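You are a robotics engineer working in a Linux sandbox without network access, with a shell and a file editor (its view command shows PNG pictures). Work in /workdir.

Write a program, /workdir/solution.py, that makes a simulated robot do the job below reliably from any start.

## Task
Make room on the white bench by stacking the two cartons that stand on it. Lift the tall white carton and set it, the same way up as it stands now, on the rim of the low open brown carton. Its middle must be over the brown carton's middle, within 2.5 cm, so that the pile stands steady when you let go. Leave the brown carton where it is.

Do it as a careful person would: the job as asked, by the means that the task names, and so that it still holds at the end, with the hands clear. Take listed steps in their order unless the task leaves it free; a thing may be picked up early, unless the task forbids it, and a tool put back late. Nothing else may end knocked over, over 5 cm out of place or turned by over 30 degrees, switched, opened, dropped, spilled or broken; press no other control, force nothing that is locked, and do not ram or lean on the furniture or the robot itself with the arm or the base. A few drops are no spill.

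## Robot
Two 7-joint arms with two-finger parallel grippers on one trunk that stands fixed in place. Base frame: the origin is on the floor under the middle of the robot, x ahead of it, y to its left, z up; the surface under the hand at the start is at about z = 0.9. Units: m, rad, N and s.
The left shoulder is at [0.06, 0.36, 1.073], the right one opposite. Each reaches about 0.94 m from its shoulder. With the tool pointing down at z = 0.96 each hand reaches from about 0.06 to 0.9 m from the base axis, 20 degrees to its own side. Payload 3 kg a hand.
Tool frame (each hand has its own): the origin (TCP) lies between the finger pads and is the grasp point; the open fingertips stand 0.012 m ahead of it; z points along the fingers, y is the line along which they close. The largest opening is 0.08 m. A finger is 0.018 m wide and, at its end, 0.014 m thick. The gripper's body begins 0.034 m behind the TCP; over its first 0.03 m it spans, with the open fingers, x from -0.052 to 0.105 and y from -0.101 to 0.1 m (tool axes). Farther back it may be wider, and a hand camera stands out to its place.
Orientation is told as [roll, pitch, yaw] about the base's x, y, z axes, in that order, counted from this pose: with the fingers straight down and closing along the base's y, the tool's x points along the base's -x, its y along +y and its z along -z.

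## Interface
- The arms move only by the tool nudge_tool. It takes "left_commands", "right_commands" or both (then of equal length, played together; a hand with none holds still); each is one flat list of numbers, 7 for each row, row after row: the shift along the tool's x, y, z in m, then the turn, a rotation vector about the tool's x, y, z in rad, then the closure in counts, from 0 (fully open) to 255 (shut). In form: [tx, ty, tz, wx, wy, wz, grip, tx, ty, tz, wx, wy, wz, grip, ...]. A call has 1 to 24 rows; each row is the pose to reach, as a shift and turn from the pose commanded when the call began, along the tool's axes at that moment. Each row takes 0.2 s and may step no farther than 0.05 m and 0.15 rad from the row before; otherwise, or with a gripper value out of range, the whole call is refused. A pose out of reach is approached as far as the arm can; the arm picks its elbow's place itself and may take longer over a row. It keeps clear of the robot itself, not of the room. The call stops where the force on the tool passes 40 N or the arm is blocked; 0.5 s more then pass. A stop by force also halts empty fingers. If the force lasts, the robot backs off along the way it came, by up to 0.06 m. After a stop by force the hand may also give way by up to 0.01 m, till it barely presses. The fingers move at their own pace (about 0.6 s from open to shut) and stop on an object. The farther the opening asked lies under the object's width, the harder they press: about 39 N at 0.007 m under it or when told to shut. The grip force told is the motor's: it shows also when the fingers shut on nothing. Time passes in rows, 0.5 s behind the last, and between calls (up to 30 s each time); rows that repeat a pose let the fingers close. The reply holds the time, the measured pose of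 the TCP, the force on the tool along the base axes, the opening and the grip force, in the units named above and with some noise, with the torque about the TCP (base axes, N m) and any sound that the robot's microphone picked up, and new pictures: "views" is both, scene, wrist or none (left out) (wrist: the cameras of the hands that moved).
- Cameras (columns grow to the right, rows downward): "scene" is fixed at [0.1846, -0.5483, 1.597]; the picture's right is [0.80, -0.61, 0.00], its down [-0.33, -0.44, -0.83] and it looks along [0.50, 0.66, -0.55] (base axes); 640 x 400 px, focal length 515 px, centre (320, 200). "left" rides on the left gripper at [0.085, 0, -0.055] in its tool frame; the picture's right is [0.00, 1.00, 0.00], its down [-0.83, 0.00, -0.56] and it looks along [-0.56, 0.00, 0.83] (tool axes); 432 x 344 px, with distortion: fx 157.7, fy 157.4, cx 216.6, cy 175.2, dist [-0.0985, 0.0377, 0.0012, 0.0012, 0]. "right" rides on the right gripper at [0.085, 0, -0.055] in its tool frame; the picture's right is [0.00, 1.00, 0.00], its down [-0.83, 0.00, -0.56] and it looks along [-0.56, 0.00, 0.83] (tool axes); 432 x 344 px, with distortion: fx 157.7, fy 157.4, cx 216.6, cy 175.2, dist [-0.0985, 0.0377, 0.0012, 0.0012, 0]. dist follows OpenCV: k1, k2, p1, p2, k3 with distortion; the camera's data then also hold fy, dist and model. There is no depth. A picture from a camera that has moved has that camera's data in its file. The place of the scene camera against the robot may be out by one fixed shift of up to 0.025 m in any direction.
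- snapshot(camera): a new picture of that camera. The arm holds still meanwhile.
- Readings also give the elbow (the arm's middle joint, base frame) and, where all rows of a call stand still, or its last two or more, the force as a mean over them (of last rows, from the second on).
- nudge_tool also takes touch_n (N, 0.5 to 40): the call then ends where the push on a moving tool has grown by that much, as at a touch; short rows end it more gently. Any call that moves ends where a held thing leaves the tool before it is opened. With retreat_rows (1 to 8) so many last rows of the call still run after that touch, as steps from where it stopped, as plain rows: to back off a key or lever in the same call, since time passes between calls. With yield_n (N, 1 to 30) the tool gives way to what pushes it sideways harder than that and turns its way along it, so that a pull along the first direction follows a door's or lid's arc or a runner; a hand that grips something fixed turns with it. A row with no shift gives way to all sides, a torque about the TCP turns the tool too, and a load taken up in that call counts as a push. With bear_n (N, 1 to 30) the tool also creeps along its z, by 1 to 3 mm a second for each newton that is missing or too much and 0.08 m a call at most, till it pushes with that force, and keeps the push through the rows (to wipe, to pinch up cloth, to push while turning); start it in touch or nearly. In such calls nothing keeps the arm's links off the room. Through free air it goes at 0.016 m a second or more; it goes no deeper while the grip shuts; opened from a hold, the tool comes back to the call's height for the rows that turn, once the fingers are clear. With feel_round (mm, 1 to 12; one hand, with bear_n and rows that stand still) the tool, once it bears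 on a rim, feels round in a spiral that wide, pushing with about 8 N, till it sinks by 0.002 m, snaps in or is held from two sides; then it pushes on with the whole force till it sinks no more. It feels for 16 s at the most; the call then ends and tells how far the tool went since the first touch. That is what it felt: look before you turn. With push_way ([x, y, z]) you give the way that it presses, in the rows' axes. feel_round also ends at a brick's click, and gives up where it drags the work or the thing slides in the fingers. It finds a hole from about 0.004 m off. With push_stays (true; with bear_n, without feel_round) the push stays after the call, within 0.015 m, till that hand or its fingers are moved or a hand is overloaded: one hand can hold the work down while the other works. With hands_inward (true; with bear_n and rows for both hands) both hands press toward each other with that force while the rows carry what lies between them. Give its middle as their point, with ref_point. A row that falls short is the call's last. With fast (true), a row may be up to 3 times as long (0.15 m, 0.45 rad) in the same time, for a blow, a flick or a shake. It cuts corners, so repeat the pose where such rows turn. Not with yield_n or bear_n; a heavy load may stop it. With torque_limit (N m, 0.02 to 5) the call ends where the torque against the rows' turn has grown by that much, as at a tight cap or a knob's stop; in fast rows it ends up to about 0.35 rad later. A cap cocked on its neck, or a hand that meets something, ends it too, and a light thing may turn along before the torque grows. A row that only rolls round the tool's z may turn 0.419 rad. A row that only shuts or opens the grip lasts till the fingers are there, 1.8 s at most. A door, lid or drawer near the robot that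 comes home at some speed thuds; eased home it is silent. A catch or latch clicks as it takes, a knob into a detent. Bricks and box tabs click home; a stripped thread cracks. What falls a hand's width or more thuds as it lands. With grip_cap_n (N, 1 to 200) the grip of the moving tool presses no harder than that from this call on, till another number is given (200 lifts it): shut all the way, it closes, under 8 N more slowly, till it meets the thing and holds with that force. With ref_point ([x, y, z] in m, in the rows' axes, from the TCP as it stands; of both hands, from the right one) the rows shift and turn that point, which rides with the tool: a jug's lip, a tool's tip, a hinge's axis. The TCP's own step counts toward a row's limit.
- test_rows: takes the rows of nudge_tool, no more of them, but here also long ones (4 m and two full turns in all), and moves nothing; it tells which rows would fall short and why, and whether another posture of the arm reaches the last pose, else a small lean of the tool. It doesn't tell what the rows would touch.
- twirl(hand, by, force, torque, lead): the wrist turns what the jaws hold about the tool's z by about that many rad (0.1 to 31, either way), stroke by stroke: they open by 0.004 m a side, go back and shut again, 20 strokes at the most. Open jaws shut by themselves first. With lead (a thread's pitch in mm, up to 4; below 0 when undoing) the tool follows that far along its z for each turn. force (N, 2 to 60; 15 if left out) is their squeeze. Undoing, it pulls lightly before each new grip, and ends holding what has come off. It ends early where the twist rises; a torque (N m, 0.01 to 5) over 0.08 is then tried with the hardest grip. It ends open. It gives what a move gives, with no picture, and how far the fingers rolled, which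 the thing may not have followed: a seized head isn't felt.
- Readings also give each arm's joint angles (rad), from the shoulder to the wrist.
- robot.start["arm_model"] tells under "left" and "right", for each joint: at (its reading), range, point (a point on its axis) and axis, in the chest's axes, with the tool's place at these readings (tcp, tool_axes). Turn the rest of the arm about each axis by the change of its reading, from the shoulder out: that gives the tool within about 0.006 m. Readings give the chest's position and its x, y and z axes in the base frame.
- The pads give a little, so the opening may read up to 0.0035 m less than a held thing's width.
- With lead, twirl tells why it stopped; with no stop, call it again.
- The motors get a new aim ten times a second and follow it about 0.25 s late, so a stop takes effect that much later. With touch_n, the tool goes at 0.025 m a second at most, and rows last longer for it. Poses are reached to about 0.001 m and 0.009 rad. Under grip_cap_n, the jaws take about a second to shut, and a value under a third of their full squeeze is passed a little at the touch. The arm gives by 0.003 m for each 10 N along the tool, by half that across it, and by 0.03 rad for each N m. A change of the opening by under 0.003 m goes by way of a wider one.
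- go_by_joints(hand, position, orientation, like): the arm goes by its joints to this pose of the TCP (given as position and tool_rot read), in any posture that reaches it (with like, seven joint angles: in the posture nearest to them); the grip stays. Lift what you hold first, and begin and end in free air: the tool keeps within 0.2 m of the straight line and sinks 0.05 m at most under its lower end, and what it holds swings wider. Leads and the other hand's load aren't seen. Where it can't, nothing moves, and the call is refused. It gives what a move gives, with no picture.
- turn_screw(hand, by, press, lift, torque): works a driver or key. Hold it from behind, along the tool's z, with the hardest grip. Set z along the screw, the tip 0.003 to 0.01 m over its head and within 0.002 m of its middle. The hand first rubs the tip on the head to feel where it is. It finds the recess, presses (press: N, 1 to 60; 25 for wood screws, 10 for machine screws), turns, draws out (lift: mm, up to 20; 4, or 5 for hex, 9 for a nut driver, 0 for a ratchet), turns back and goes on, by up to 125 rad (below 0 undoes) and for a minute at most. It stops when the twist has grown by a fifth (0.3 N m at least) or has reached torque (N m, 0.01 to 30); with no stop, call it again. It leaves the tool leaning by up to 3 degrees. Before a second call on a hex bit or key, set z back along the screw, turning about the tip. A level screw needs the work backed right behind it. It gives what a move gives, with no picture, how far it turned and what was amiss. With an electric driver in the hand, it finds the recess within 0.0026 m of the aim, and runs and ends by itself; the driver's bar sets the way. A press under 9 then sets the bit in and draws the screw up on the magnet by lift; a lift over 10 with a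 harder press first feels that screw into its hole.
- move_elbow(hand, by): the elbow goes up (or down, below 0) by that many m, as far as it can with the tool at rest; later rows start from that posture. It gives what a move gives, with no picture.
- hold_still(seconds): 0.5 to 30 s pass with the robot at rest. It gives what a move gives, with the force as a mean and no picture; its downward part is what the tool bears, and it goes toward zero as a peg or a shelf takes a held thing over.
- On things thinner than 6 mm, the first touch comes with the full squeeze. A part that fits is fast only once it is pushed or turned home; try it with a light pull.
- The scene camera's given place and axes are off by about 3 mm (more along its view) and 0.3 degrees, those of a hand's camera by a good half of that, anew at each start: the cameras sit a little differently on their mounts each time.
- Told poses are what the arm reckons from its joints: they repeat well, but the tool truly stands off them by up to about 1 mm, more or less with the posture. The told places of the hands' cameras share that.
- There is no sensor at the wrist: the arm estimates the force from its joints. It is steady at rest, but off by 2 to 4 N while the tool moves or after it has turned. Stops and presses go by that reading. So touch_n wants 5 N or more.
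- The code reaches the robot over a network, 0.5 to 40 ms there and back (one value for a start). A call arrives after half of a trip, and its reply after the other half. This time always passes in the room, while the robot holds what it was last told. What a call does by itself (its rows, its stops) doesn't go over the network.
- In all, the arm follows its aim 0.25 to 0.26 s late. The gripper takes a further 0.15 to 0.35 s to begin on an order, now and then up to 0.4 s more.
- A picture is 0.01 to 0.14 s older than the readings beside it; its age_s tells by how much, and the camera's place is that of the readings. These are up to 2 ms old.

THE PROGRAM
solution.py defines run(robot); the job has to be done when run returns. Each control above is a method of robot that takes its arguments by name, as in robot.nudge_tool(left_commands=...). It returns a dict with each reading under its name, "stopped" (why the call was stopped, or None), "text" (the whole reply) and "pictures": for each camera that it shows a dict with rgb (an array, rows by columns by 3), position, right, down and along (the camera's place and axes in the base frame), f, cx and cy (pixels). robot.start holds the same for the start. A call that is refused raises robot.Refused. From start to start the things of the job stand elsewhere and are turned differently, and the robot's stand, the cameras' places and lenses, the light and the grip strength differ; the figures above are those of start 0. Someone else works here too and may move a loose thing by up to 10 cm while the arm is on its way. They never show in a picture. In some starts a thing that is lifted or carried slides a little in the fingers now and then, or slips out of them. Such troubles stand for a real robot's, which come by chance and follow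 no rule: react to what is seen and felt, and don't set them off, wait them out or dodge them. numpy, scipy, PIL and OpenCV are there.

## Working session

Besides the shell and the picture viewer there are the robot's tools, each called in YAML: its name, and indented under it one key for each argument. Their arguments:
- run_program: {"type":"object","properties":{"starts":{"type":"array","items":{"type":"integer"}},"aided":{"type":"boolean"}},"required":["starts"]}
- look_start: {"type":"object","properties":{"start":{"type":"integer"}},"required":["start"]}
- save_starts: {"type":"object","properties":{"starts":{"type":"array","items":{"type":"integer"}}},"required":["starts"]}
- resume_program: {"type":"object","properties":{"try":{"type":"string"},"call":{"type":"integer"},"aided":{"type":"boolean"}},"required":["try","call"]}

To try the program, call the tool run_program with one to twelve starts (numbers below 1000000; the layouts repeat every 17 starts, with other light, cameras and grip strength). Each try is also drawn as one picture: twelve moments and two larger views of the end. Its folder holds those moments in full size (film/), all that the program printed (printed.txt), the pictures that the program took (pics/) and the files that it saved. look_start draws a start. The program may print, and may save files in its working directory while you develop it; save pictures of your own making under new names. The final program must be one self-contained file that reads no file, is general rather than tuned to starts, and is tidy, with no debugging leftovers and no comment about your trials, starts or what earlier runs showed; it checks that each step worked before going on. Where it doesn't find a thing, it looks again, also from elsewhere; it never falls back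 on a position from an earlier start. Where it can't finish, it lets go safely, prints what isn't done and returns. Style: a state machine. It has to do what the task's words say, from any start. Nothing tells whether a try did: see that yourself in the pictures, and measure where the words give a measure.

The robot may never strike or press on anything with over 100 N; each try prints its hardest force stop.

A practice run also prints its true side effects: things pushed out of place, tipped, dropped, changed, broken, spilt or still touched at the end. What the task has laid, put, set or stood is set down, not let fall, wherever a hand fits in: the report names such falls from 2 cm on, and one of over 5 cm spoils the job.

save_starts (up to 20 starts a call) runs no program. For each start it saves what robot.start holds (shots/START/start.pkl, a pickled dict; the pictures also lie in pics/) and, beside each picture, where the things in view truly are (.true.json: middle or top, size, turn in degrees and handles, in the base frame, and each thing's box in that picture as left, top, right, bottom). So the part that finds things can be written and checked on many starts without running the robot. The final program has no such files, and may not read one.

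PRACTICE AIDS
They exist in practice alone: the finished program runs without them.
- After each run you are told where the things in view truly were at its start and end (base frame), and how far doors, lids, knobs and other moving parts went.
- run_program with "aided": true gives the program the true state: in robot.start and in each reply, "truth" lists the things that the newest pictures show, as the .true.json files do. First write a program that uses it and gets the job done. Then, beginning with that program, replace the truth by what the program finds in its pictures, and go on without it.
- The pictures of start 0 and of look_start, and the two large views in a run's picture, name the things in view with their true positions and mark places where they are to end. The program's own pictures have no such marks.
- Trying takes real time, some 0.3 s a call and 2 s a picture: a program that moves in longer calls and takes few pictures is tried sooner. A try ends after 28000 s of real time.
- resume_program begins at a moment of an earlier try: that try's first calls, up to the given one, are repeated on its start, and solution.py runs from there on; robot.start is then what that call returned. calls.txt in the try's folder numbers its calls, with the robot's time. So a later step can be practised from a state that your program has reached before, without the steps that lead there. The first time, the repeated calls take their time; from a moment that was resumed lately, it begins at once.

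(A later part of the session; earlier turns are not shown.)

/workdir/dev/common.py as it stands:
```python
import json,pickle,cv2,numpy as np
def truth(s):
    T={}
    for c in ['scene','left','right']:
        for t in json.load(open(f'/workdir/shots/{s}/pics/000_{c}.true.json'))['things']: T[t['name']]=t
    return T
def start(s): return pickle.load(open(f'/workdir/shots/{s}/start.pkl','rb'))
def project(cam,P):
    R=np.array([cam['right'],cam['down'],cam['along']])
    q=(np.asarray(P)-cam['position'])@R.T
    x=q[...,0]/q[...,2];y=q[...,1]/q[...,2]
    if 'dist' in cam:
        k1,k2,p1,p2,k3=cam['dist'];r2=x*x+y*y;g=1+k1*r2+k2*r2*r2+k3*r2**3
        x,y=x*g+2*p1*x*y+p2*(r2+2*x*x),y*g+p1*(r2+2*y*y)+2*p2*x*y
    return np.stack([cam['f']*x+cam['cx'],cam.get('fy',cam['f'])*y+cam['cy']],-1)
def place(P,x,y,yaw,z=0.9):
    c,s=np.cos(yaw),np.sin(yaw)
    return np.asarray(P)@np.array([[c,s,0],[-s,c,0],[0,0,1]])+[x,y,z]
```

View /workdir/pics/m_right.png

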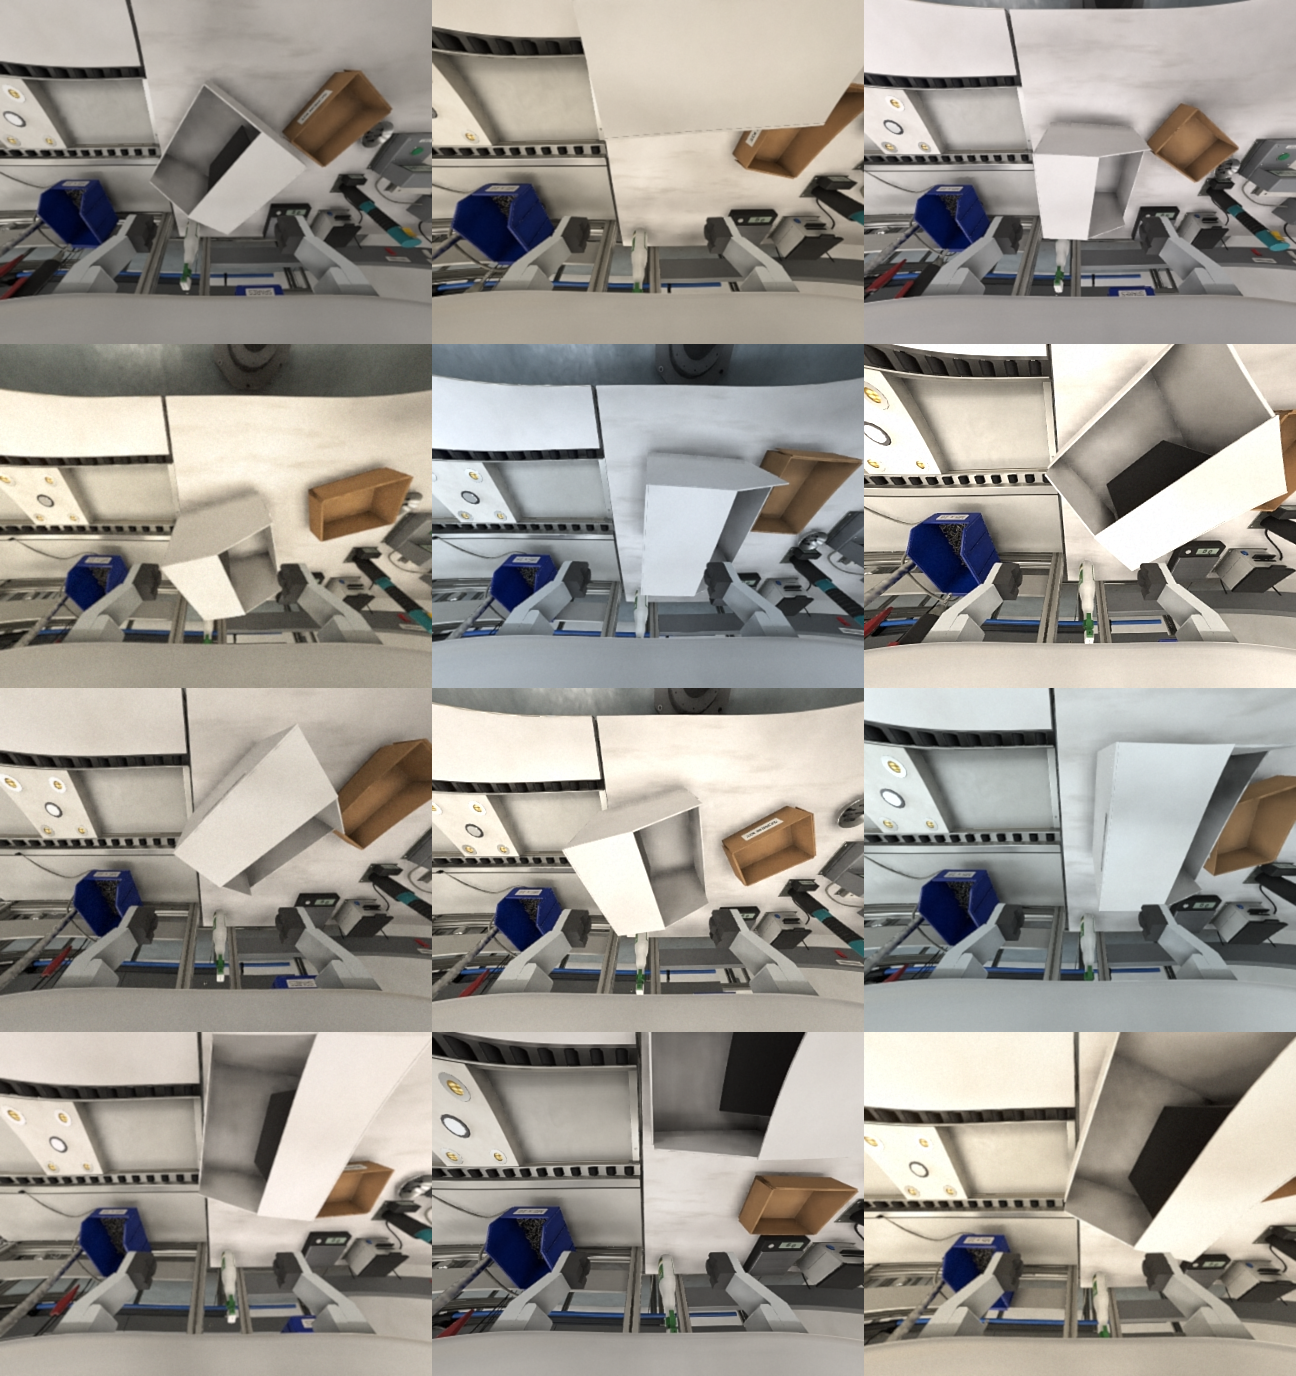

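View /workdir/pics/z13.png

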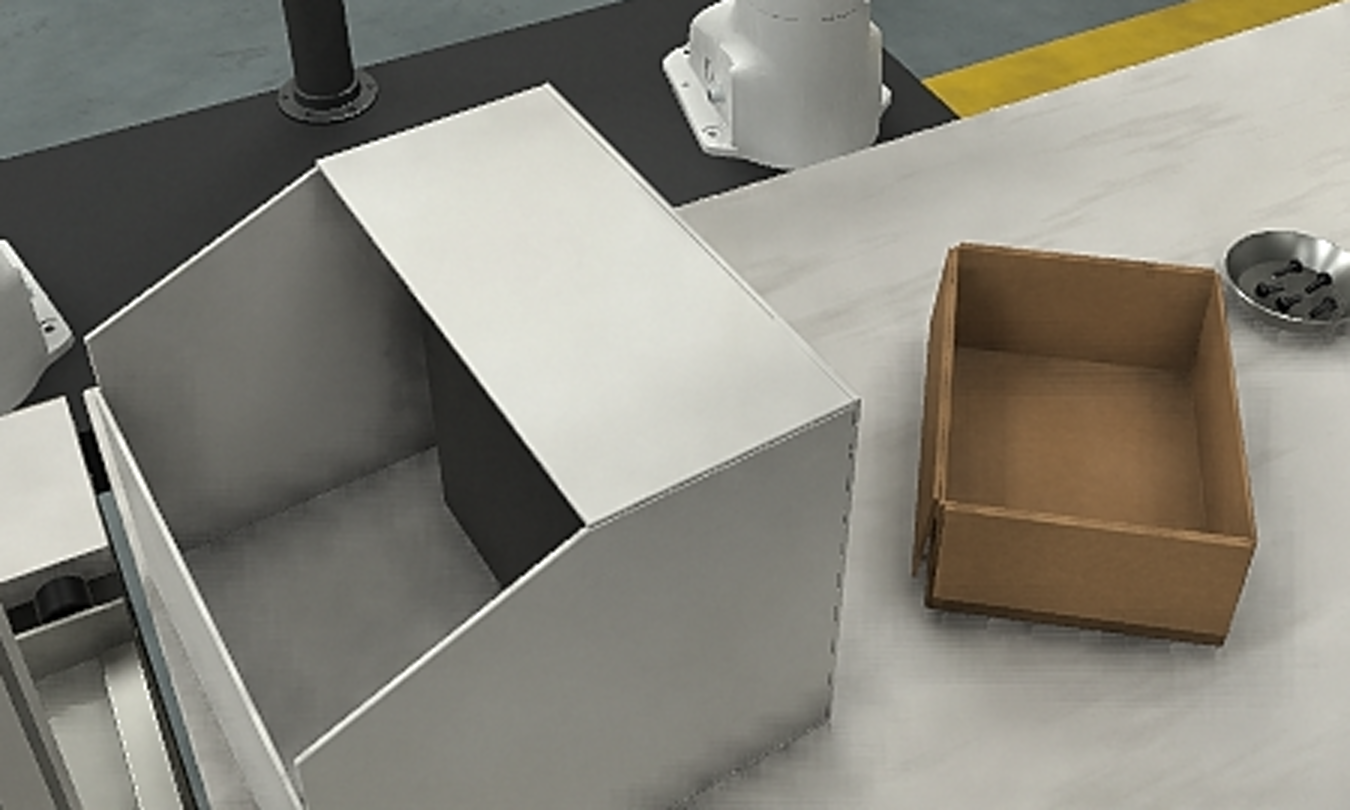

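```bash
cd /workdir/dev; cat > meas.py <<'EOF'
from common import *
s=13;T=truth(s);d=start(s);cam=d['pictures']['scene']
w=T['narrow parts carton'];yaw=np.radians(w['yaw'])
Rz=np.array([[np.cos(yaw),-np.sin(yaw),0],[np.sin(yaw),np.cos(yaw),0],[0,0,1]])
o=Rz.T@(cam['position']-[w['centre'][0],w['centre'][1],0.9])
for name,(u,v),X in [('roof f far',(319,162),.1325),('side f far',(86,340),.1325),('front far',(88,392),.1325),('roof b far',(547,84),.1325),('roof f near',(587,527),-.1325),('side f near',(296,765),-.1325),('roof b near',(860,401),-.1325),('bot b',(828,720),-.1325)]:
    u=90+u/3;v=130+v/3
    r=Rz.T@(cam['along']+cam['right']*(u-cam['cx'])/cam['f']+cam['down']*(v-cam['cy'])/cam['f'])
    t=(X-o[0])/r[0];print(name,(o+t*r).round(3))
W,D,H=.1325,.125,.218
def wire(ry,sh,fh):
    E=[]
    for x in (-W,W):
        pts=[(x,-D,0),(x,-D,H),(x,ry,H),(x,D,sh),(x,D,0),(x,-D,0)]
        E+=list(zip(pts[:-1],pts[1:]))
    for y,z in [(-D,0),(-D,H),(ry,H),(D,fh),(D,0)]: E.append(((-W,y,z),(W,y,z)))
    return np.array(E)
out=[]
for s,c in [(0,'scene'),(1,'scene'),(8,'scene'),(14,'scene'),(5,'right'),(7,'right')]:
    T=truth(s);d=start(s);cam=d['pictures'][c];w=T['narrow parts carton']
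    E=place(wire(-.015,.13,.11),*w['centre'][:2],np.radians(w['yaw']))
    P=E[:,0,None]+(E[:,1]-E[:,0])[:,None]*np.linspace(0,1,12)[None,:,None]
    uv=project(cam,P);k=2
    im=cv2.resize(cam['rgb'][...,::-1],None,fx=k,fy=k,interpolation=cv2.INTER_CUBIC)
    for p in uv.reshape(-1,2): cv2.circle(im,(int(p[0]*k),int(p[1]*k)),1,(0,0,255),-1)
    m=uv.reshape(-1,2).mean(0)*k
    out.append(cv2.getRectSubPix(im,(560,560),(float(m[0]),float(m[1]))))
cv2.imwrite('../pics/wire.png',np.vstack([np.hstack(out[:3]),np.hstack(out[3:])]))
EOF
python3 meas.py
```

```text
roof f far [0.132 0.01  0.226]
side f far [0.132 0.133 0.17 ]
front far [0.132 0.139 0.139]
roof b far [ 0.132 -0.113  0.227]
roof f near [-0.133  0.009  0.228]
side f near [-0.132  0.13   0.173]
roof b near [-0.132 -0.115  0.228]
bot b [-0.132 -0.113  0.013]
```

View /workdir/pics/wire.png

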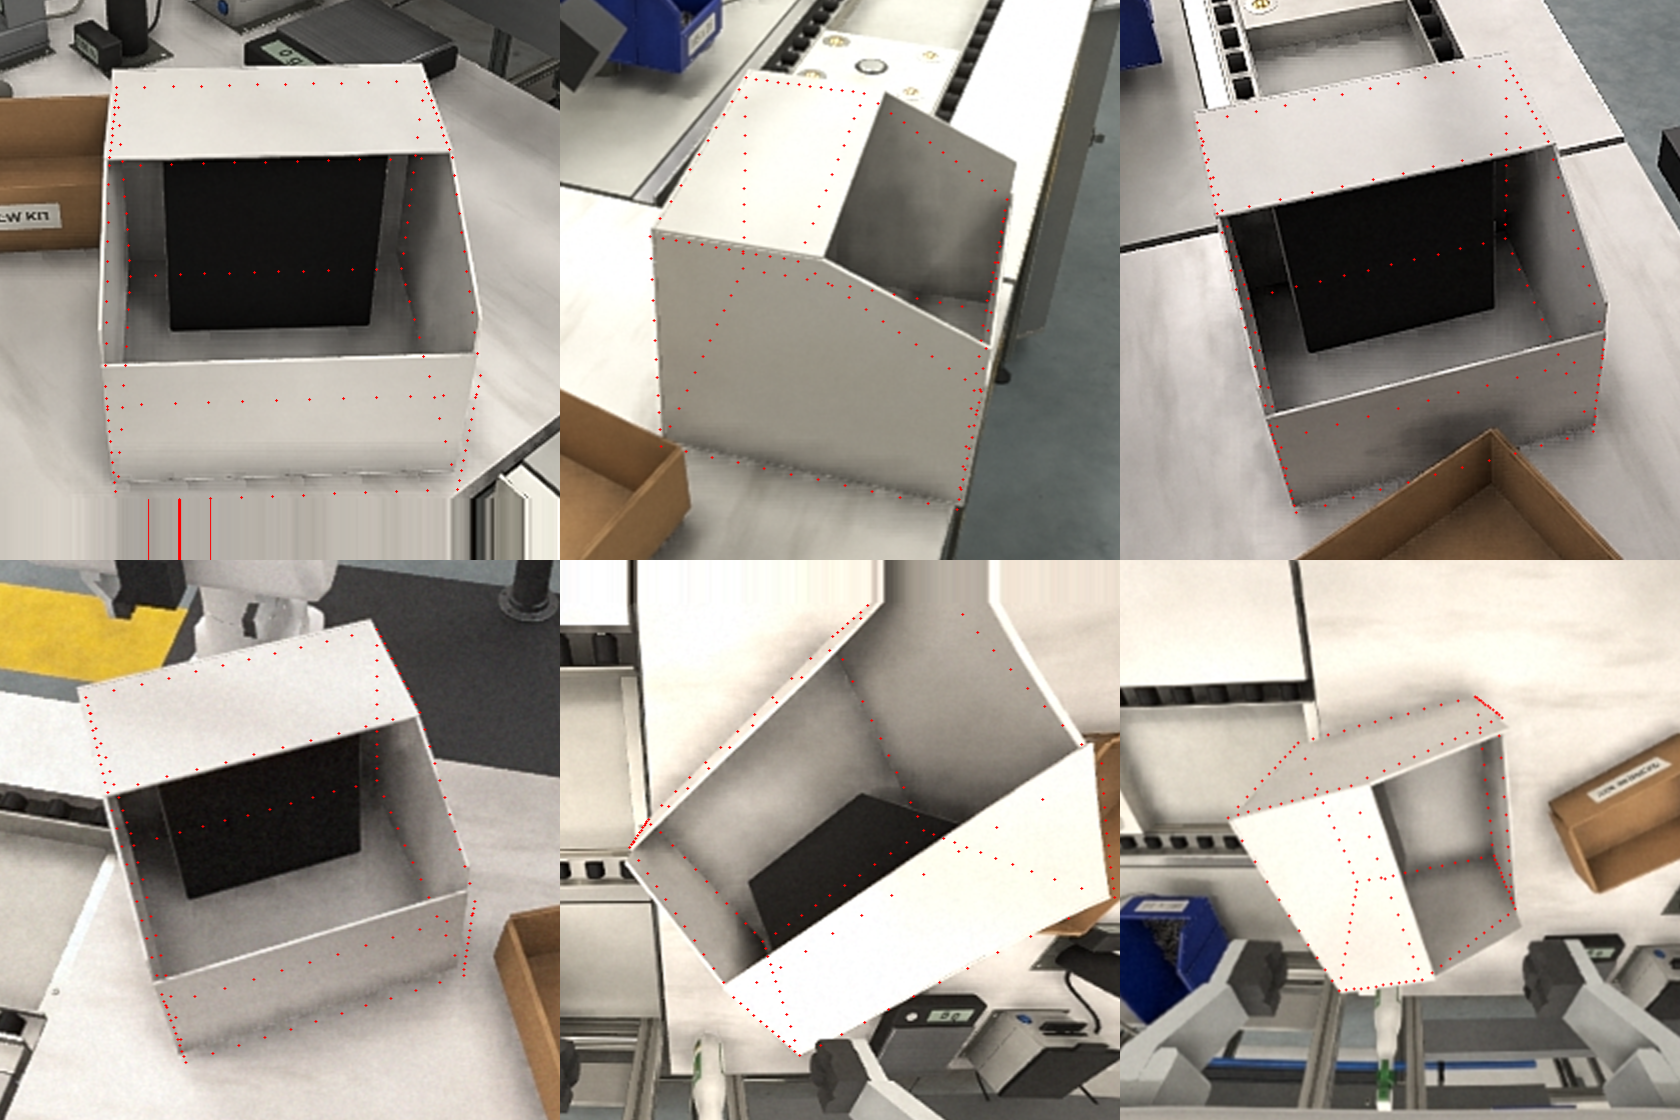

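```bash
cd /workdir; cat > dev/exp_lib.py <<'EOF'
import numpy as np, pickle
from scipy.spatial.transform import Rotation as Rot
R0=np.diag([-1.,1.,-1.])
class Rig:
    def __init__(s,robot):
        s.r=robot; s.last=robot.start; s.grip={'left':0,'right':0}
    def pose(s,h):
        return np.array(s.last[h+'_position']),Rot.from_euler('xyz',s.last[h+'_tool_rot']).as_matrix()@R0
    def move(s,goals,step=0.04,hold=0,**kw):
        n=1;d={}
        for h,(p,R) in goals.items():
            p0,Rc=s.pose(h)
            t=Rc.T@(np.array(p)-p0); w=Rot.from_matrix(Rc.T@R).as_rotvec()
            d[h]=(t,w); n=max(n,int(np.ceil(np.linalg.norm(t)/step)),int(np.ceil(np.linalg.norm(w)/0.14)))
        args={h+'_commands':[float(v) for i in range(1,n+1+hold) for v in [*(t*min(1,i/n)),*(w*min(1,i/n)),s.grip[h]]] for h,(t,w) in d.items()}
        s.last=s.r.nudge_tool(**args,**kw); s.show(); return s.last
    def fingers(s,hs,g,**kw):
        for h in hs: s.grip[h]=g
        s.last=s.r.nudge_tool(**{h+'_commands':[0,0,0,0,0,0,g]*3 for h in hs},**kw); s.show(); return s.last
    def show(s):
        L=s.last
        print('t',L['clock'],'stop',L['stopped'])
        for h in ('left','right'):
            print('   ',h,L[h+'_position'],L[h+'_tool_rot'],'F',L[h+'_wrist_force'],'M',L[h+'_moment'],'w',L[h+'_grip_width'],L[h+'_gripper_force'])
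        for t in things(L).values():
            if 'carton' in t['name'] or 'foam' in t['name']: print('     ',t['name'],t['centre'],t['yaw'],t['tilt'],t['foot_top_z'])
def things(L):
    T=L.get('truth') or []
    return {t['name']:t for t in T}
def Rz(a): return Rot.from_euler('z',a).as_matrix()
EOF
cat dev/exp_lib.py > solution.py; cat >> solution.py <<'EOF'
def run(robot):
    g=Rig(robot); print(robot.start['truth'])
    T=things(robot.start); w=T['narrow parts carton']; b=T['small carton']
    C=Rz(np.radians(w['yaw'])); c=np.array([*w['centre'][:2],0.9])
    R=C@Rz(-np.pi/2)@R0
    p=c+C@[-0.131,0.022,0.19]
    g.move({'right':(p+[0,0,.1],R)},views='both')
    print(g.last['text'])
    g.move({'right':(p,R)},step=.02,views='both')
    g.fingers(['right'],255,views='both')
    g.last=robot.hold_still(seconds=1); g.show()
    g.move({'right':(p+[0,0,.04],R)},step=.01,hold=3,views='both')
    print(g.last['text'])
    g.last=robot.hold_still(seconds=3); g.show()
    g.move({'right':(p+[0,0,.05],R)},step=.01,hold=3,views='both')
    g.move({'right':(p,R)},step=.01,hold=3,views='both',touch_n=6)
    print(g.last['text'])
    g.fingers(['right'],0,views='both')
    g.move({'right':(p+[0,0,.1],R)},views='both')
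EOF
```

```text
(no output)
```

run_program:
  starts: [4]
  aided: true

```text
start 4: the program ran to its end; ended at 21 s after 10 calls; force stops 0; side effects: none; picture: runs/002_start4/film.png
truly, at the start (base frame, m): narrow parts carton middle [0.575, -0.144, 1.009], turned -3.0 degrees; small carton middle [0.528, 0.111, 0.94], turned -4.0 degrees; foam block middle [0.571, -0.213, 1.006], turned -3.0 degrees; direction switch middle [0.794, 0.332, 1.133], turned to -12.0 degrees (shut -12.0, open 12.0); conveyor roller middle [0.441, -0.41, 0.881], turned to 0.0 degrees (shut 0.0, open 360.0); conveyor roller middle [0.441, -0.461, 0.881], turned to 0.0 degrees (shut 0.0, open 360.0); cordless screwdriver middle [0.817, 0.333, 1.055], turned -90.0 degrees; test button middle [0.645, 0.445, 0.948], slid to -0.0 (shut 0.0, open 0.003)
truly, at the end (base frame, m): narrow parts carton middle [0.575, -0.144, 1.009], turned -3.0 degrees; small carton middle [0.528, 0.111, 0.94], turned -4.0 degrees; foam block middle [0.572, -0.213, 1.006], turned -3.0 degrees; direction switch middle [0.794, 0.332, 1.133], turned to -12.0 degrees (shut -12.0, open 12.0); cordless screwdriver middle [0.817, 0.333, 1.055], turned -90.0 degrees; test button middle [0.645, 0.445, 0.948], slid to -0.0 (shut 0.0, open 0.003)
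truly, parts that move: direction switch turns from -12 (shut) to 12 (open) degrees: -12 at the start, -12 to -12 on the way, -12 at the end; conveyor roller turns from 0 (shut) to 360 (open) degrees: 0 at the start, 0 to 0 on the way, 0 at the end; conveyor roller turns from 0 (shut) to 360 (open) degrees: 0 at the start, 0 to 0 on the way, 0 at the end; test button slides from 0 (shut) to 3 (open) mm: -0 at the start, -0 to -0 on the way, -0 at the end
 -0.211, 1.031] -3.0 12 [0.912, 1.15]
t 18.2 stop stopped in row 8 (right hand): the force on the tool changed by as much as was asked; the commanded pose now lies on the row's line, as far along as the tool got
    left [0.4723, 0.2094, 1.2781] [0.0, 0.0, 0.002] F [0.4, -0.6, 3.0] M [0.04, 0.06, 0.01] w 0.0799 0.1
    right [0.4459, -0.1154, 1.0915] [0.007, -0.002, -1.623] F [-0.1, -2.7, -4.8] M [0.38, 0.34, -0.19] w 0.003 33.2
      narrow parts carton [0.575, -0.144, 1.009] -3.0 0 [0.9, 1.119]
      small carton [0.528, 0.111, 0.94] -4.0 0 [0.9, 0.98]
      foam block [0.572, -0.213, 1.006] -3.0 0 [0.903, 1.109]
clock: 18.2
left_position: [0.4723, 0.2094, 1.2781]
left_tool_rot: [0.0, 0.0, 0.002]
left_wrist_force: [0.4, -0.6, 3.0]
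left_mean force: [0.24, -0.95, 1.56]
left_moment: [0.04, 0.06, 0.01]
left_grip_width: 0.0799
left_gripper_force: 0.1
left_joint angles: [0.162, -0.36, 0.148, 1.913, 0.052, 1.585, 0.304]
left_elbow: [0.0238, 0.3541, 1.3981]
right_position: [0.4459, -0.1154, 1.0915]
right_tool_rot: [0.007, -0.002, -1.623]
right_wrist_force: [-0.1, -2.7, -4.8]
right_mean force: [0.1, -2.08, -3.13]
right_moment: [0.38, 0.34, -0.19]
right_grip_width: 0.003
right_gripper_force: 33.2
right_joint angles: [-0.12, -0.365, 0.634, 2.328, 0.23, 1.119, 2.002]
right_elbow: [0.0159, -0.305, 1.3921]
right joints allow a turn about the tool's z of: [0.698, -5.934]
chest position: [-0.0, -0.0, 1.0729]
chest axes: [[1.0, 0.0, -0.0001], [0.0, 1.0, 0.0], [0.0001, 0.0, 1.0]]
stopped in row 8 (right hand): the force on the tool changed by as much as was asked; the commanded pose now lies on the row's line, as far along as the tool got
t 20.2 stop None
    left [0.4722, 0.2094, 1.2781] [0.0, 0.0, 0.002] F [-1.0, 0.1, 2.1] M [0.01, -0.13, 0.05] w 0.0799 0.1
    right [0.4463, -0.1154, 1.0916] [0.009, 0.0, -1.623] F [-0.7, -1.2, 0.1] M [0.22, 0.09, -0.05] w 0.0799 0.0
      narrow parts carton [0.575, -0.144, 1.009] -3.0 0 [0.9, 1.118]
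      small carton [0.528, 0.111, 0.94] -4.0 0 [0.9, 0.98]
      foam block [0.572, -0.213, 1.006] -3.0 0 [0.903, 1.109]
t 21.4 stop None
    left [0.4724, 0.2094, 1.278] [0.0, 0.0, 0.002] F [1.4, -2.0, 0.1] M [0.15, 0.13, 0.14] w 0.0799 0.0
    right [0.4455, -0.1153, 1.1898] [0.0, -0.004, -1.623] F [-0.2, -0.4, 0.8] M [0.11, 0.13, -0.09] w 0.0799 0.0
      narrow parts carton [0.575, -0.144, 1.009] -3.0 0 [0.9, 1.118]
      small carton [0.528, 0.111, 0.94] -4.0 0 [0.9, 0.98]
      foam block [0.572, -0.213, 1.006] -3.0 0 [0.903, 1.109]
```

```bash
cd /workdir; ls runs/002_start4 runs/002_start4/pics; cat runs/002_start4/calls.txt; grep -v '^left_\|^chest\|left \[' runs/002_start4/printed.txt | cut -c1-220 | sed -n 2,75p
```

```text
runs/002_start4:
calls.txt
film
film.png
pics
printed.txt
solution.py

runs/002_start4/pics:
000_left.json
000_left.png
000_right.json
000_right.png
000_scene.json
000_scene.png
001_right.json
001_right.png
001_scene.json
001_scene.png
002_right.json
002_right.png
002_scene.json
002_scene.png
003_right.json
003_right.png
003_scene.json
003_scene.png
005_right.json
005_right.png
005_scene.json
005_scene.png
007_right.json
007_right.png
007_scene.json
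007_scene.png
008_right.json
008_right.png
008_scene.json
008_scene.png
009_right.json
009_right.png
009_scene.json
009_scene.png
010_right.json
010_right.png
010_scene.json
010_scene.png
1 3.0 s nudge_tool
2 4.5 s nudge_tool
3 6.7 s nudge_tool
4 8.3 s hold_still
5 10.2 s nudge_tool
6 13.8 s hold_still
7 15.3 s nudge_tool
8 18.2 s nudge_tool
9 20.2 s nudge_tool
10 21.4 s nudge_tool
t 3.0 stop None
    right [0.4447, -0.1148, 1.1897] [-0.002, -0.004, -1.623] F [-2.8, -5.1, -0.1] M [0.61, 0.12, 0.21] w 0.0799 0.0
      narrow parts carton [0.575, -0.144, 1.009] -3.0 0 [0.9, 1.118]
      small carton [0.528, 0.111, 0.94] -4.0 0 [0.9, 0.98]
      foam block [0.571, -0.213, 1.006] -3.0 0 [0.903, 1.109]
clock: 3.0
right_position: [0.4447, -0.1148, 1.1897]
right_tool_rot: [-0.002, -0.004, -1.623]
right_wrist_force: [-2.8, -5.1, -0.1]
right_moment: [0.61, 0.12, 0.21]
right_grip_width: 0.0799
right_gripper_force: 0.0
right_joint angles: [-0.134, -0.405, 0.588, 2.108, 0.223, 1.386, 1.998]
right_elbow: [0.0049, -0.3061, 1.3899]
right joints allow a turn about the tool's z of: [0.873, -5.934]
t 4.5 stop None
    right [0.4456, -0.1156, 1.0903] [-0.002, 0.005, -1.62] F [-2.6, -3.2, 0.3] M [0.33, 0.12, 0.23] w 0.0799 0.1
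      narrow parts carton [0.575, -0.144, 1.009] -3.0 0 [0.9, 1.118]
      small carton [0.528, 0.111, 0.94] -4.0 0 [0.9, 0.98]
      foam block [0.571, -0.213, 1.006] -3.0 0 [0.903, 1.109]
t 6.7 stop None
    right [0.4456, -0.1152, 1.0902] [0.0, 0.005, -1.623] F [-3.5, -4.0, 0.5] M [0.34, 0.0, 0.07] w 0.003 33.4
      narrow parts carton [0.575, -0.144, 1.009] -3.0 0 [0.9, 1.118]
      small carton [0.528, 0.111, 0.94] -4.0 0 [0.9, 0.98]
      foam block [0.571, -0.213, 1.006] -3.0 0 [0.903, 1.109]
t 8.3 stop None
    right [0.4456, -0.1152, 1.0902] [0.0, 0.005, -1.623] F [-4.0, -4.0, 0.3] M [0.36, -0.05, 0.07] w 0.003 33.6
      narrow parts carton [0.575, -0.144, 1.009] -3.0 0 [0.9, 1.118]
      small carton [0.528, 0.111, 0.94] -4.0 0 [0.9, 0.98]
      foam block [0.571, -0.213, 1.006] -3.0 0 [0.903, 1.109]
t 10.2 stop None
    right [0.4456, -0.1152, 1.1295] [-0.002, 0.003, -1.625] F [-4.3, -4.6, -8.2] M [0.76, 0.43, 0.15] w 0.0053 32.8
      narrow parts carton [0.562, -0.143, 1.029] -3.0 9 [0.9, 1.158]
      small carton [0.528, 0.111, 0.94] -4.0 0 [0.9, 0.98]
      foam block [0.558, -0.211, 1.025] -3.0 9 [0.91, 1.141]
clock: 10.2
right_position: [0.4456, -0.1152, 1.1295]
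right_tool_rot: [-0.002, 0.003, -1.625]
right_wrist_force: [-4.3, -4.6, -8.2]
right_mean force: [-4.28, -4.38, -8.01]
right_moment: [0.76, 0.43, 0.15]
right_grip_width: 0.0053
right_gripper_force: 32.8
right_joint angles: [-0.12, -0.391, 0.607, 2.251, 0.237, 1.225, 1.993]
right_elbow: [0.008, -0.306, 1.391]
right joints allow a turn about the tool's z of: [0.698, -5.934]
t 13.8 stop None
    right [0.4456, -0.1152, 1.1296] [0.0, 0.003, -1.623] F [-4.0, -4.5, -8.3] M [0.69, 0.43, 0.21] w 0.0056 33.3
      narrow parts carton [0.562, -0.143, 1.029] -3.0 9 [0.9, 1.158]
      small carton [0.528, 0.111, 0.94] -4.0 0 [0.9, 0.98]
      foam block [0.558, -0.211, 1.025] -3.0 9 [0.91, 1.141]
t 15.3 stop None
    right [0.4447, -0.1152, 1.1403] [-0.001, -0.004, -1.623] F [-3.1, -3.5, -7.5] M [0.64, 0.57, 0.29] w 0.0063 32.8
      narrow parts carton [0.556, -0.143, 1.034] -3.0 12 [0.9, 1.168]
      small carton [0.528, 0.111, 0.94] -4.0 0 [0.9, 0.98]
      foam block [0.552, -0.211, 1.031] -3.0 12 [0.912, 1.15]
t 18.2 stop stopped in row 8 (right hand): the force on the tool changed by as much as was asked; the commanded pose now lies on the row's line, as far along as the tool got
    right [0.4459, -0.1154, 1.0915] [0.007, -0.002, -1.623] F [-0.1, -2.7, -4.8] M [0.38, 0.34, -0.19] w 0.003 33.2
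      narrow parts carton [0.575, -0.144, 1.009] -3.0 0 [0.9, 1.119]
      small carton [0.528, 0.111, 0.94] -4.0 0 [0.9, 0.98]
      foam block [0.572, -0.213, 1.006] -3.0 0 [0.903, 1.109]
clock: 18.2
right_position: [0.4459, -0.1154, 1.0915]
right_tool_rot: [0.007, -0.002, -1.623]
right_wrist_force: [-0.1, -2.7, -4.8]
right_mean force: [0.1, -2.08, -3.13]
right_moment: [0.38, 0.34, -0.19]
right_grip_width: 0.003
right_gripper_force: 33.2
right_joint angles: [-0.12, -0.365, 0.634, 2.328, 0.23, 1.119, 2.002]
right_elbow: [0.0159, -0.305, 1.3921]
right joints allow a turn about the tool's z of: [0.698, -5.934]
stopped in row 8 (right hand): the force on the tool changed by as much as was asked; the commanded pose now lies on the row's line, as far along as the tool got
t 20.2 stop None
```

View /workdir/runs/002_start4/film.png

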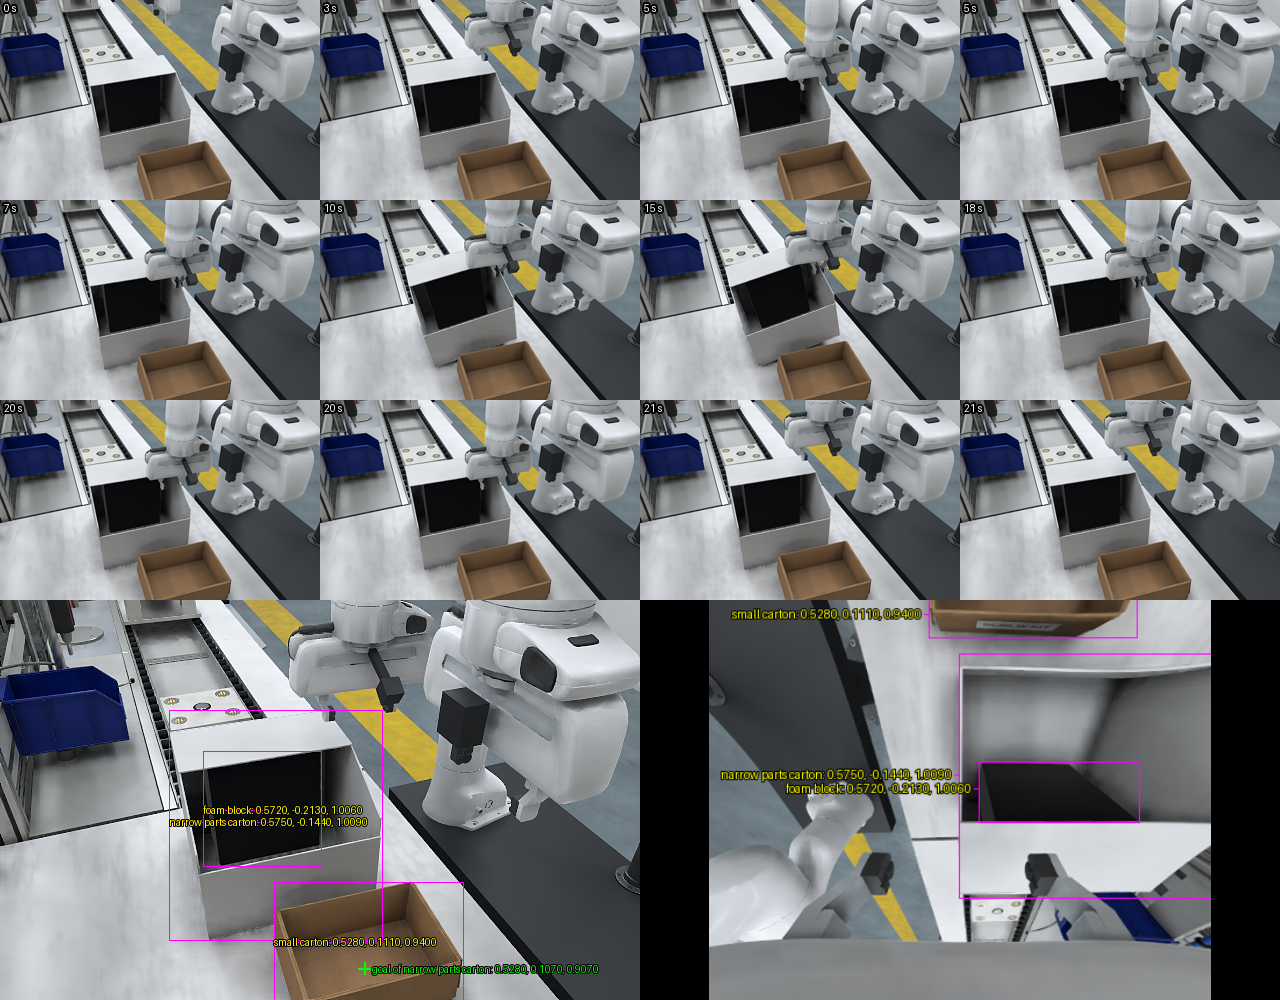

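```bash
cd /workdir; cat dev/exp_lib.py > solution.py; cat >> solution.py <<'EOF'
def run(robot):
    g=Rig(robot)
    T=things(robot.start); w=T['narrow parts carton']; b=T['small carton']
    C=Rz(np.radians(w['yaw'])); c=np.array([*w['centre'][:2],0.9])
    tau=np.radians(25)
    R=C@Rot.from_euler('x',-tau).as_matrix()@Rz(-np.pi/2)@R0
    down=C@[0,-np.sin(tau),-np.cos(tau)]; along=C@[0,np.cos(tau),-np.sin(tau)]
    P={h:c+C@[s*0.131,0,0.218]+along*0.02+down*0.026 for h,s in (('left',1),('right',-1))}
    def at(d,**kw): return g.move({h:(P[h]+d,R) for h in P},**kw)
    g.move({h:(g.pose(h)[0]+[0,0,.08],g.pose(h)[1]) for h in P})
    at(-down*.1+[0,0,.06],views='both')
    at(-down*.06,views='both')
    at(0*down,step=.02,views='both')
    g.fingers(['left','right'],255,views='both')
    g.last=robot.hold_still(seconds=1); g.show()
    at([0,0,.02],step=.005,hold=3,views='both')
    g.last=robot.hold_still(seconds=3); g.show()
    at([0,0,.10],step=.01,hold=3,views='both')
    print(g.last['text'])
    g.last=robot.hold_still(seconds=5); g.show()
    d=np.array([*b['centre'][:2],0.98])-c
    at(d+[0,0,.03],step=.02,hold=3,views='both')
    at(d-[0,0,.005],step=.005,views='both',touch_n=6)
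    g.fingers(['left','right'],0,views='both')
    at(d-down*.1,views='both')
EOF
```

```text
(no output)
```

run_program:
  starts: [1]
  aided: true

```text
start 1: the program ran to its end; ended at 34 s after 14 calls; force stops 0; side effects: pack box was pushed out of place; picture: runs/003_start1/film.png
truly, at the start (base frame, m): narrow parts carton middle [0.478, -0.086, 1.009], turned 95.0 degrees; small carton middle [0.656, 0.181, 0.94], turned -12.0 degrees; foam block middle [0.547, -0.08, 1.006], turned 95.0 degrees; cordless screwdriver middle [0.867, 0.433, 1.055], turned -90.0 degrees; conveyor roller middle [0.733, -0.31, 0.881], turned to 0.0 degrees (shut 0.0, open 360.0); conveyor roller middle [0.491, -0.31, 0.881], turned to 0.0 degrees (shut 0.0, open 360.0); steel dish middle [0.625, 0.425, 0.91], turned -90.0 degrees; conveyor roller middle [0.733, -0.361, 0.881], turned to 0.0 degrees (shut 0.0, open 360.0); conveyor roller middle [0.491, -0.361, 0.881], turned to 0.0 degrees (shut 0.0, open 360.0)
truly, at the end (base frame, m): narrow parts carton middle [0.676, 0.124, 1.009], turned 87.0 degrees; small carton middle [0.704, 0.34, 0.94], turned -5.0 degrees; direction switch middle [0.844, 0.432, 1.133], turned to -12.0 degrees (shut -12.0, open 12.0); foam block middle [0.755, 0.158, 1.006], turned 88.0 degrees; cordless screwdriver middle [0.867, 0.433, 1.055], turned -90.0 degrees; black screw middle [0.619, 0.451, 0.908], turned 9.0 degrees; black screw middle [0.635, 0.457, 0.907], turned 31.0 degrees; steel dish middle [0.617, 0.464, 0.91], turned -85.0 degrees; black screw middle [0.607, 0.47, 0.908], turned 175.0 degrees; black screw middle [0.637, 0.465, 0.907], turned 36.0 degrees; black screw middle [0.626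, 0.481, 0.908], turned -173.0 degrees; test button middle [0.695, 0.545, 0.948], slid to -0.0 (shut 0.0, open 0.003)
truly, parts that move: conveyor roller turns from 0 (shut) to 360 (open) degrees: 0 at the start, 0 to 0 on the way, 0 at the end; conveyor roller turns from 0 (shut) to 360 (open) degrees: 0 at the start, 0 to 0 on the way, 0 at the end; conveyor roller turns from 0 (shut) to 360 (open) degrees: 0 at the start, 0 to 0 on the way, 0 at the end; conveyor roller turns from 0 (shut) to 360 (open) degrees: 0 at the start, 0 to 0 on the way, 0 at the end; conveyor roller turns from 0 (shut) to 360 (open) degrees: 0 at the start, 0 to 0 on the way, 0 at the end; conveyor roller turns from 0 (shut) to 360 (open) degrees: 0 at the start, 0 to 0 on the way, 0 at the end; conveyor roller turns from 0 (shut) to 360 (open) degrees: 0 at the start, 0 to 0 on the way, 0 at the end; conveyor roller turns from 0 (shut) to 360 (open) degrees: 0 at the start, 0 to 0 on the way, 0 at the end
 -0.0002, 1.0729]
chest axes: [[1.0, 0.0, -0.0001], [0.0, 1.0, 0.0], [0.0001, 0.0, 1.0]]
t 24.3 stop None
    left [0.4597, 0.0444, 1.1875] [-0.005, -0.438, 0.1] F [-1.5, 4.6, -1.7] M [-0.06, -0.44, 0.22] w 0.0036 21.3
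    right [0.4818, -0.2178, 1.1851] [-0.009, -0.435, 0.096] F [-0.4, -5.6, -6.1] M [-0.39, 0.35, 0.07] w 0.0046 20.5
      narrow parts carton [0.48, -0.095, 1.095] 94.0 6 [0.973, 1.217]
      small carton [0.656, 0.181, 0.94] -12.0 0 [0.9, 0.98]
      foam block [0.548, -0.09, 1.092] 94.0 6 [0.981, 1.204]
t 28.4 stop stopped in row 18 (left hand): the held thing left the tool; the commanded pose is now the measured one
    left [0.6329, 0.3, 1.1995] [0.009, -0.431, 0.084] F [-0.9, 1.9, -0.1] M [-0.01, -0.14, 0.15] w 0.0 16.5
    right [0.6537, 0.0422, 1.1972] [-0.033, -0.418, 0.103] F [-0.3, 0.7, -5.6] M [-0.54, 0.34, 0.15] w 0.0108 20.9
      narrow parts carton [0.663, 0.132, 1.073] 86.0 24 [0.915, 1.231]
      small carton [0.704, 0.341, 0.94] -5.0 0 [0.9, 0.98]
      foam block [0.743, 0.161, 1.051] 86.0 24 [0.919, 1.183]
t 31.0 stop stopped in row 9 (right hand): the force on the tool changed by as much as was asked; the commanded pose now lies on the row's line, as far along as the tool got
    left [0.6368, 0.3101, 1.1627] [0.002, -0.438, 0.087] F [-0.1, 1.0, -0.1] M [-0.22, -0.1, -0.03] w 0.0 16.4
    right [0.6594, 0.0481, 1.1661] [0.025, -0.449, 0.073] F [0.0, -0.8, -4.5] M [-0.34, 0.12, -0.13] w 0.0103 20.9
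      narrow parts carton [0.674, 0.147, 1.049] 85.0 19 [0.9, 1.198]
      small carton [0.704, 0.341, 0.94] -5.0 0 [0.9, 0.98]
      foam block [0.754, 0.176, 1.032] 85.0 19 [0.904, 1.159]
t 33.0 stop None
    left [0.6369, 0.3099, 1.1636] [0.002, -0.438, 0.087] F [0.8, 1.8, -1.2] M [-0.4, -0.03, -0.12] w 0.0799 0.1
    right [0.6593, 0.0488, 1.1661] [0.018, -0.442, 0.08] F [0.3, 0.5, 0.0] M [0.03, 0.1, -0.09] w 0.0799 0.1
      narrow parts carton [0.676, 0.124, 1.009] 87.0 0 [0.9, 1.118]
      small carton [0.704, 0.34, 0.94] -5.0 0 [0.9, 0.98]
      foam block [0.755, 0.158, 1.006] 88.0 0 [0.903, 1.109]
t 34.1 stop None
    left [0.5945, 0.3068, 1.2562] [0.002, -0.438, 0.087] F [0.7, 0.3, -0.9] M [-0.2, 0.0, -0.04] w 0.0799 0.1
    right [0.6181, 0.0463, 1.256] [-0.003, -0.438, 0.089] F [0.4, 1.1, -0.4] M [-0.13, 0.13, -0.11] w 0.0799 0.0
      narrow parts carton [0.676, 0.124, 1.009] 87.0 0 [0.9, 1.118]
      small carton [0.704, 0.34, 0.94] -5.0 0 [0.9, 0.98]
      foam block [0.755, 0.158, 1.006] 88.0 0 [0.903, 1.109]
```

```bash
cd /workdir; grep -v '^left_\|^chest\|^right_\|small carton\|foam' runs/003_start1/printed.txt | cut -c1-200 | head -52
```

```text
t 1.3 stop None
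    left [0.6104, 0.2639, 1.3721] [0.0, 0.0, -0.002] F [0.9, -0.4, -1.1] M [-0.01, 0.01, 0.25] w 0.0799 0.1
    right [0.6276, -0.1553, 1.3223] [0.0, 0.0, 0.0] F [1.5, -0.7, -0.7] M [0.14, 0.23, -0.03] w 0.0799 0.1
      narrow parts carton [0.478, -0.086, 1.009] 95.0 0 [0.9, 1.118]
t 3.6 stop None
    left [0.4174, 0.0404, 1.2365] [0.0, -0.438, 0.094] F [-0.6, 0.2, 1.0] M [-0.01, -0.29, 0.37] w 0.0799 0.1
    right [0.4407, -0.2205, 1.2365] [0.0, -0.438, 0.089] F [1.3, -0.5, 1.7] M [0.13, 0.35, -0.01] w 0.0799 0.0
      narrow parts carton [0.478, -0.086, 1.009] 95.0 0 [0.9, 1.118]
t 4.9 stop None
    left [0.4337, 0.041, 1.1405] [-0.002, -0.436, 0.084] F [-0.4, 1.1, -1.0] M [0.05, -0.07, 0.26] w 0.0799 0.0
    right [0.4565, -0.2199, 1.1404] [0.0, -0.435, 0.087] F [-0.3, 1.2, 0.2] M [-0.12, 0.14, 0.01] w 0.0799 0.1
      narrow parts carton [0.478, -0.086, 1.009] 95.0 0 [0.9, 1.118]
t 6.3 stop None
    left [0.4587, 0.0435, 1.0867] [0.0, -0.436, 0.084] F [-0.8, 0.4, 0.5] M [0.14, -0.19, 0.17] w 0.0799 0.1
    right [0.4822, -0.2165, 1.0866] [0.0, -0.436, 0.089] F [0.0, -0.3, 2.1] M [0.01, 0.3, 0.0] w 0.0799 0.1
      narrow parts carton [0.478, -0.086, 1.009] 95.0 0 [0.9, 1.118]
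t 8.8 stop None
    left [0.4599, 0.0441, 1.0865] [0.0, -0.435, 0.082] F [-1.5, 0.0, 1.1] M [0.08, -0.35, 0.29] w 0.0029 21.2
    right [0.4827, -0.2169, 1.086] [0.0, -0.434, 0.084] F [1.0, 0.0, 1.5] M [0.07, 0.31, -0.26] w 0.0029 21.1
      narrow parts carton [0.478, -0.086, 1.009] 95.0 0 [0.9, 1.118]
t 10.4 stop None
    left [0.4599, 0.0441, 1.0865] [0.0, -0.435, 0.082] F [-0.9, -0.8, -0.1] M [0.09, -0.57, 0.37] w 0.0029 20.7
    right [0.4827, -0.2169, 1.086] [0.0, -0.434, 0.084] F [1.2, 0.1, 2.0] M [-0.06, 0.66, -0.17] w 0.0029 20.9
      narrow parts carton [0.478, -0.086, 1.009] 95.0 0 [0.9, 1.118]
t 12.3 stop None
    left [0.4592, 0.0436, 1.105] [-0.003, -0.433, 0.087] F [-2.5, 1.2, -2.8] M [-0.12, -0.18, -0.09] w 0.0029 20.9
    right [0.4824, -0.2172, 1.1063] [-0.005, -0.433, 0.087] F [1.4, -1.6, -3.3] M [-0.1, 0.23, -0.11] w 0.0029 21.2
      narrow parts carton [0.477, -0.087, 1.028] 95.0 0 [0.918, 1.138]
t 15.9 stop None
    left [0.4592, 0.0436, 1.1052] [-0.003, -0.433, 0.087] F [-2.4, 1.9, -2.3] M [-0.12, -0.11, -0.11] w 0.0029 20.6
    right [0.4824, -0.2173, 1.1063] [-0.004, -0.433, 0.087] F [1.2, -1.8, -3.1] M [-0.1, 0.2, -0.12] w 0.0029 20.3
      narrow parts carton [0.477, -0.087, 1.028] 95.0 0 [0.918, 1.138]
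t 18.8 stop None
    left [0.4598, 0.0444, 1.1875] [-0.005, -0.44, 0.1] F [-1.4, 4.8, -1.6] M [-0.13, -0.36, 0.23] w 0.0036 20.6
    right [0.4818, -0.2178, 1.1851] [-0.009, -0.433, 0.094] F [-0.6, -5.4, -6.2] M [-0.38, 0.31, 0.04] w 0.0046 20.9
      narrow parts carton [0.48, -0.095, 1.095] 94.0 6 [0.973, 1.217]
clock: 18.8
left joints allow a turn about the tool's z of: [4.712, -2.094]
right joints allow a turn about the tool's z of: [2.618, -4.712]
t 24.3 stop None
    left [0.4597, 0.0444, 1.1875] [-0.005, -0.438, 0.1] F [-1.5, 4.6, -1.7] M [-0.06, -0.44, 0.22] w 0.0036 21.3
    right [0.4818, -0.2178, 1.1851] [-0.009, -0.435, 0.096] F [-0.4, -5.6, -6.1] M [-0.39, 0.35, 0.07] w 0.0046 20.5
      narrow parts carton [0.48, -0.095, 1.095] 94.0 6 [0.973, 1.217]
t 28.4 stop stopped in row 18 (left hand): the held thing left the tool; the commanded pose is now the measured one
    left [0.6329, 0.3, 1.1995] [0.009, -0.431, 0.084] F [-0.9, 1.9, -0.1] M [-0.01, -0.14, 0.15] w 0.0 16.5
    right [0.6537, 0.0422, 1.1972] [-0.033, -0.418, 0.103] F [-0.3, 0.7, -5.6] M [-0.54, 0.34, 0.15] w 0.0108 20.9
      narrow parts carton [0.663, 0.132, 1.073] 86.0 24 [0.915, 1.231]
t 31.0 stop stopped in row 9 (right hand): the force on the tool changed by as much as was asked; the commanded pose now lies on the row's line, as far along as the tool got
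    left [0.6368, 0.3101, 1.1627] [0.002, -0.438, 0.087] F [-0.1, 1.0, -0.1] M [-0.22, -0.1, -0.03] w 0.0 16.4
    right [0.6594, 0.0481, 1.1661] [0.025, -0.449, 0.073] F [0.0, -0.8, -4.5] M [-0.34, 0.12, -0.13] w 0.0103 20.9
      narrow parts carton [0.674, 0.147, 1.049] 85.0 19 [0.9, 1.198]
t 33.0 stop None
```

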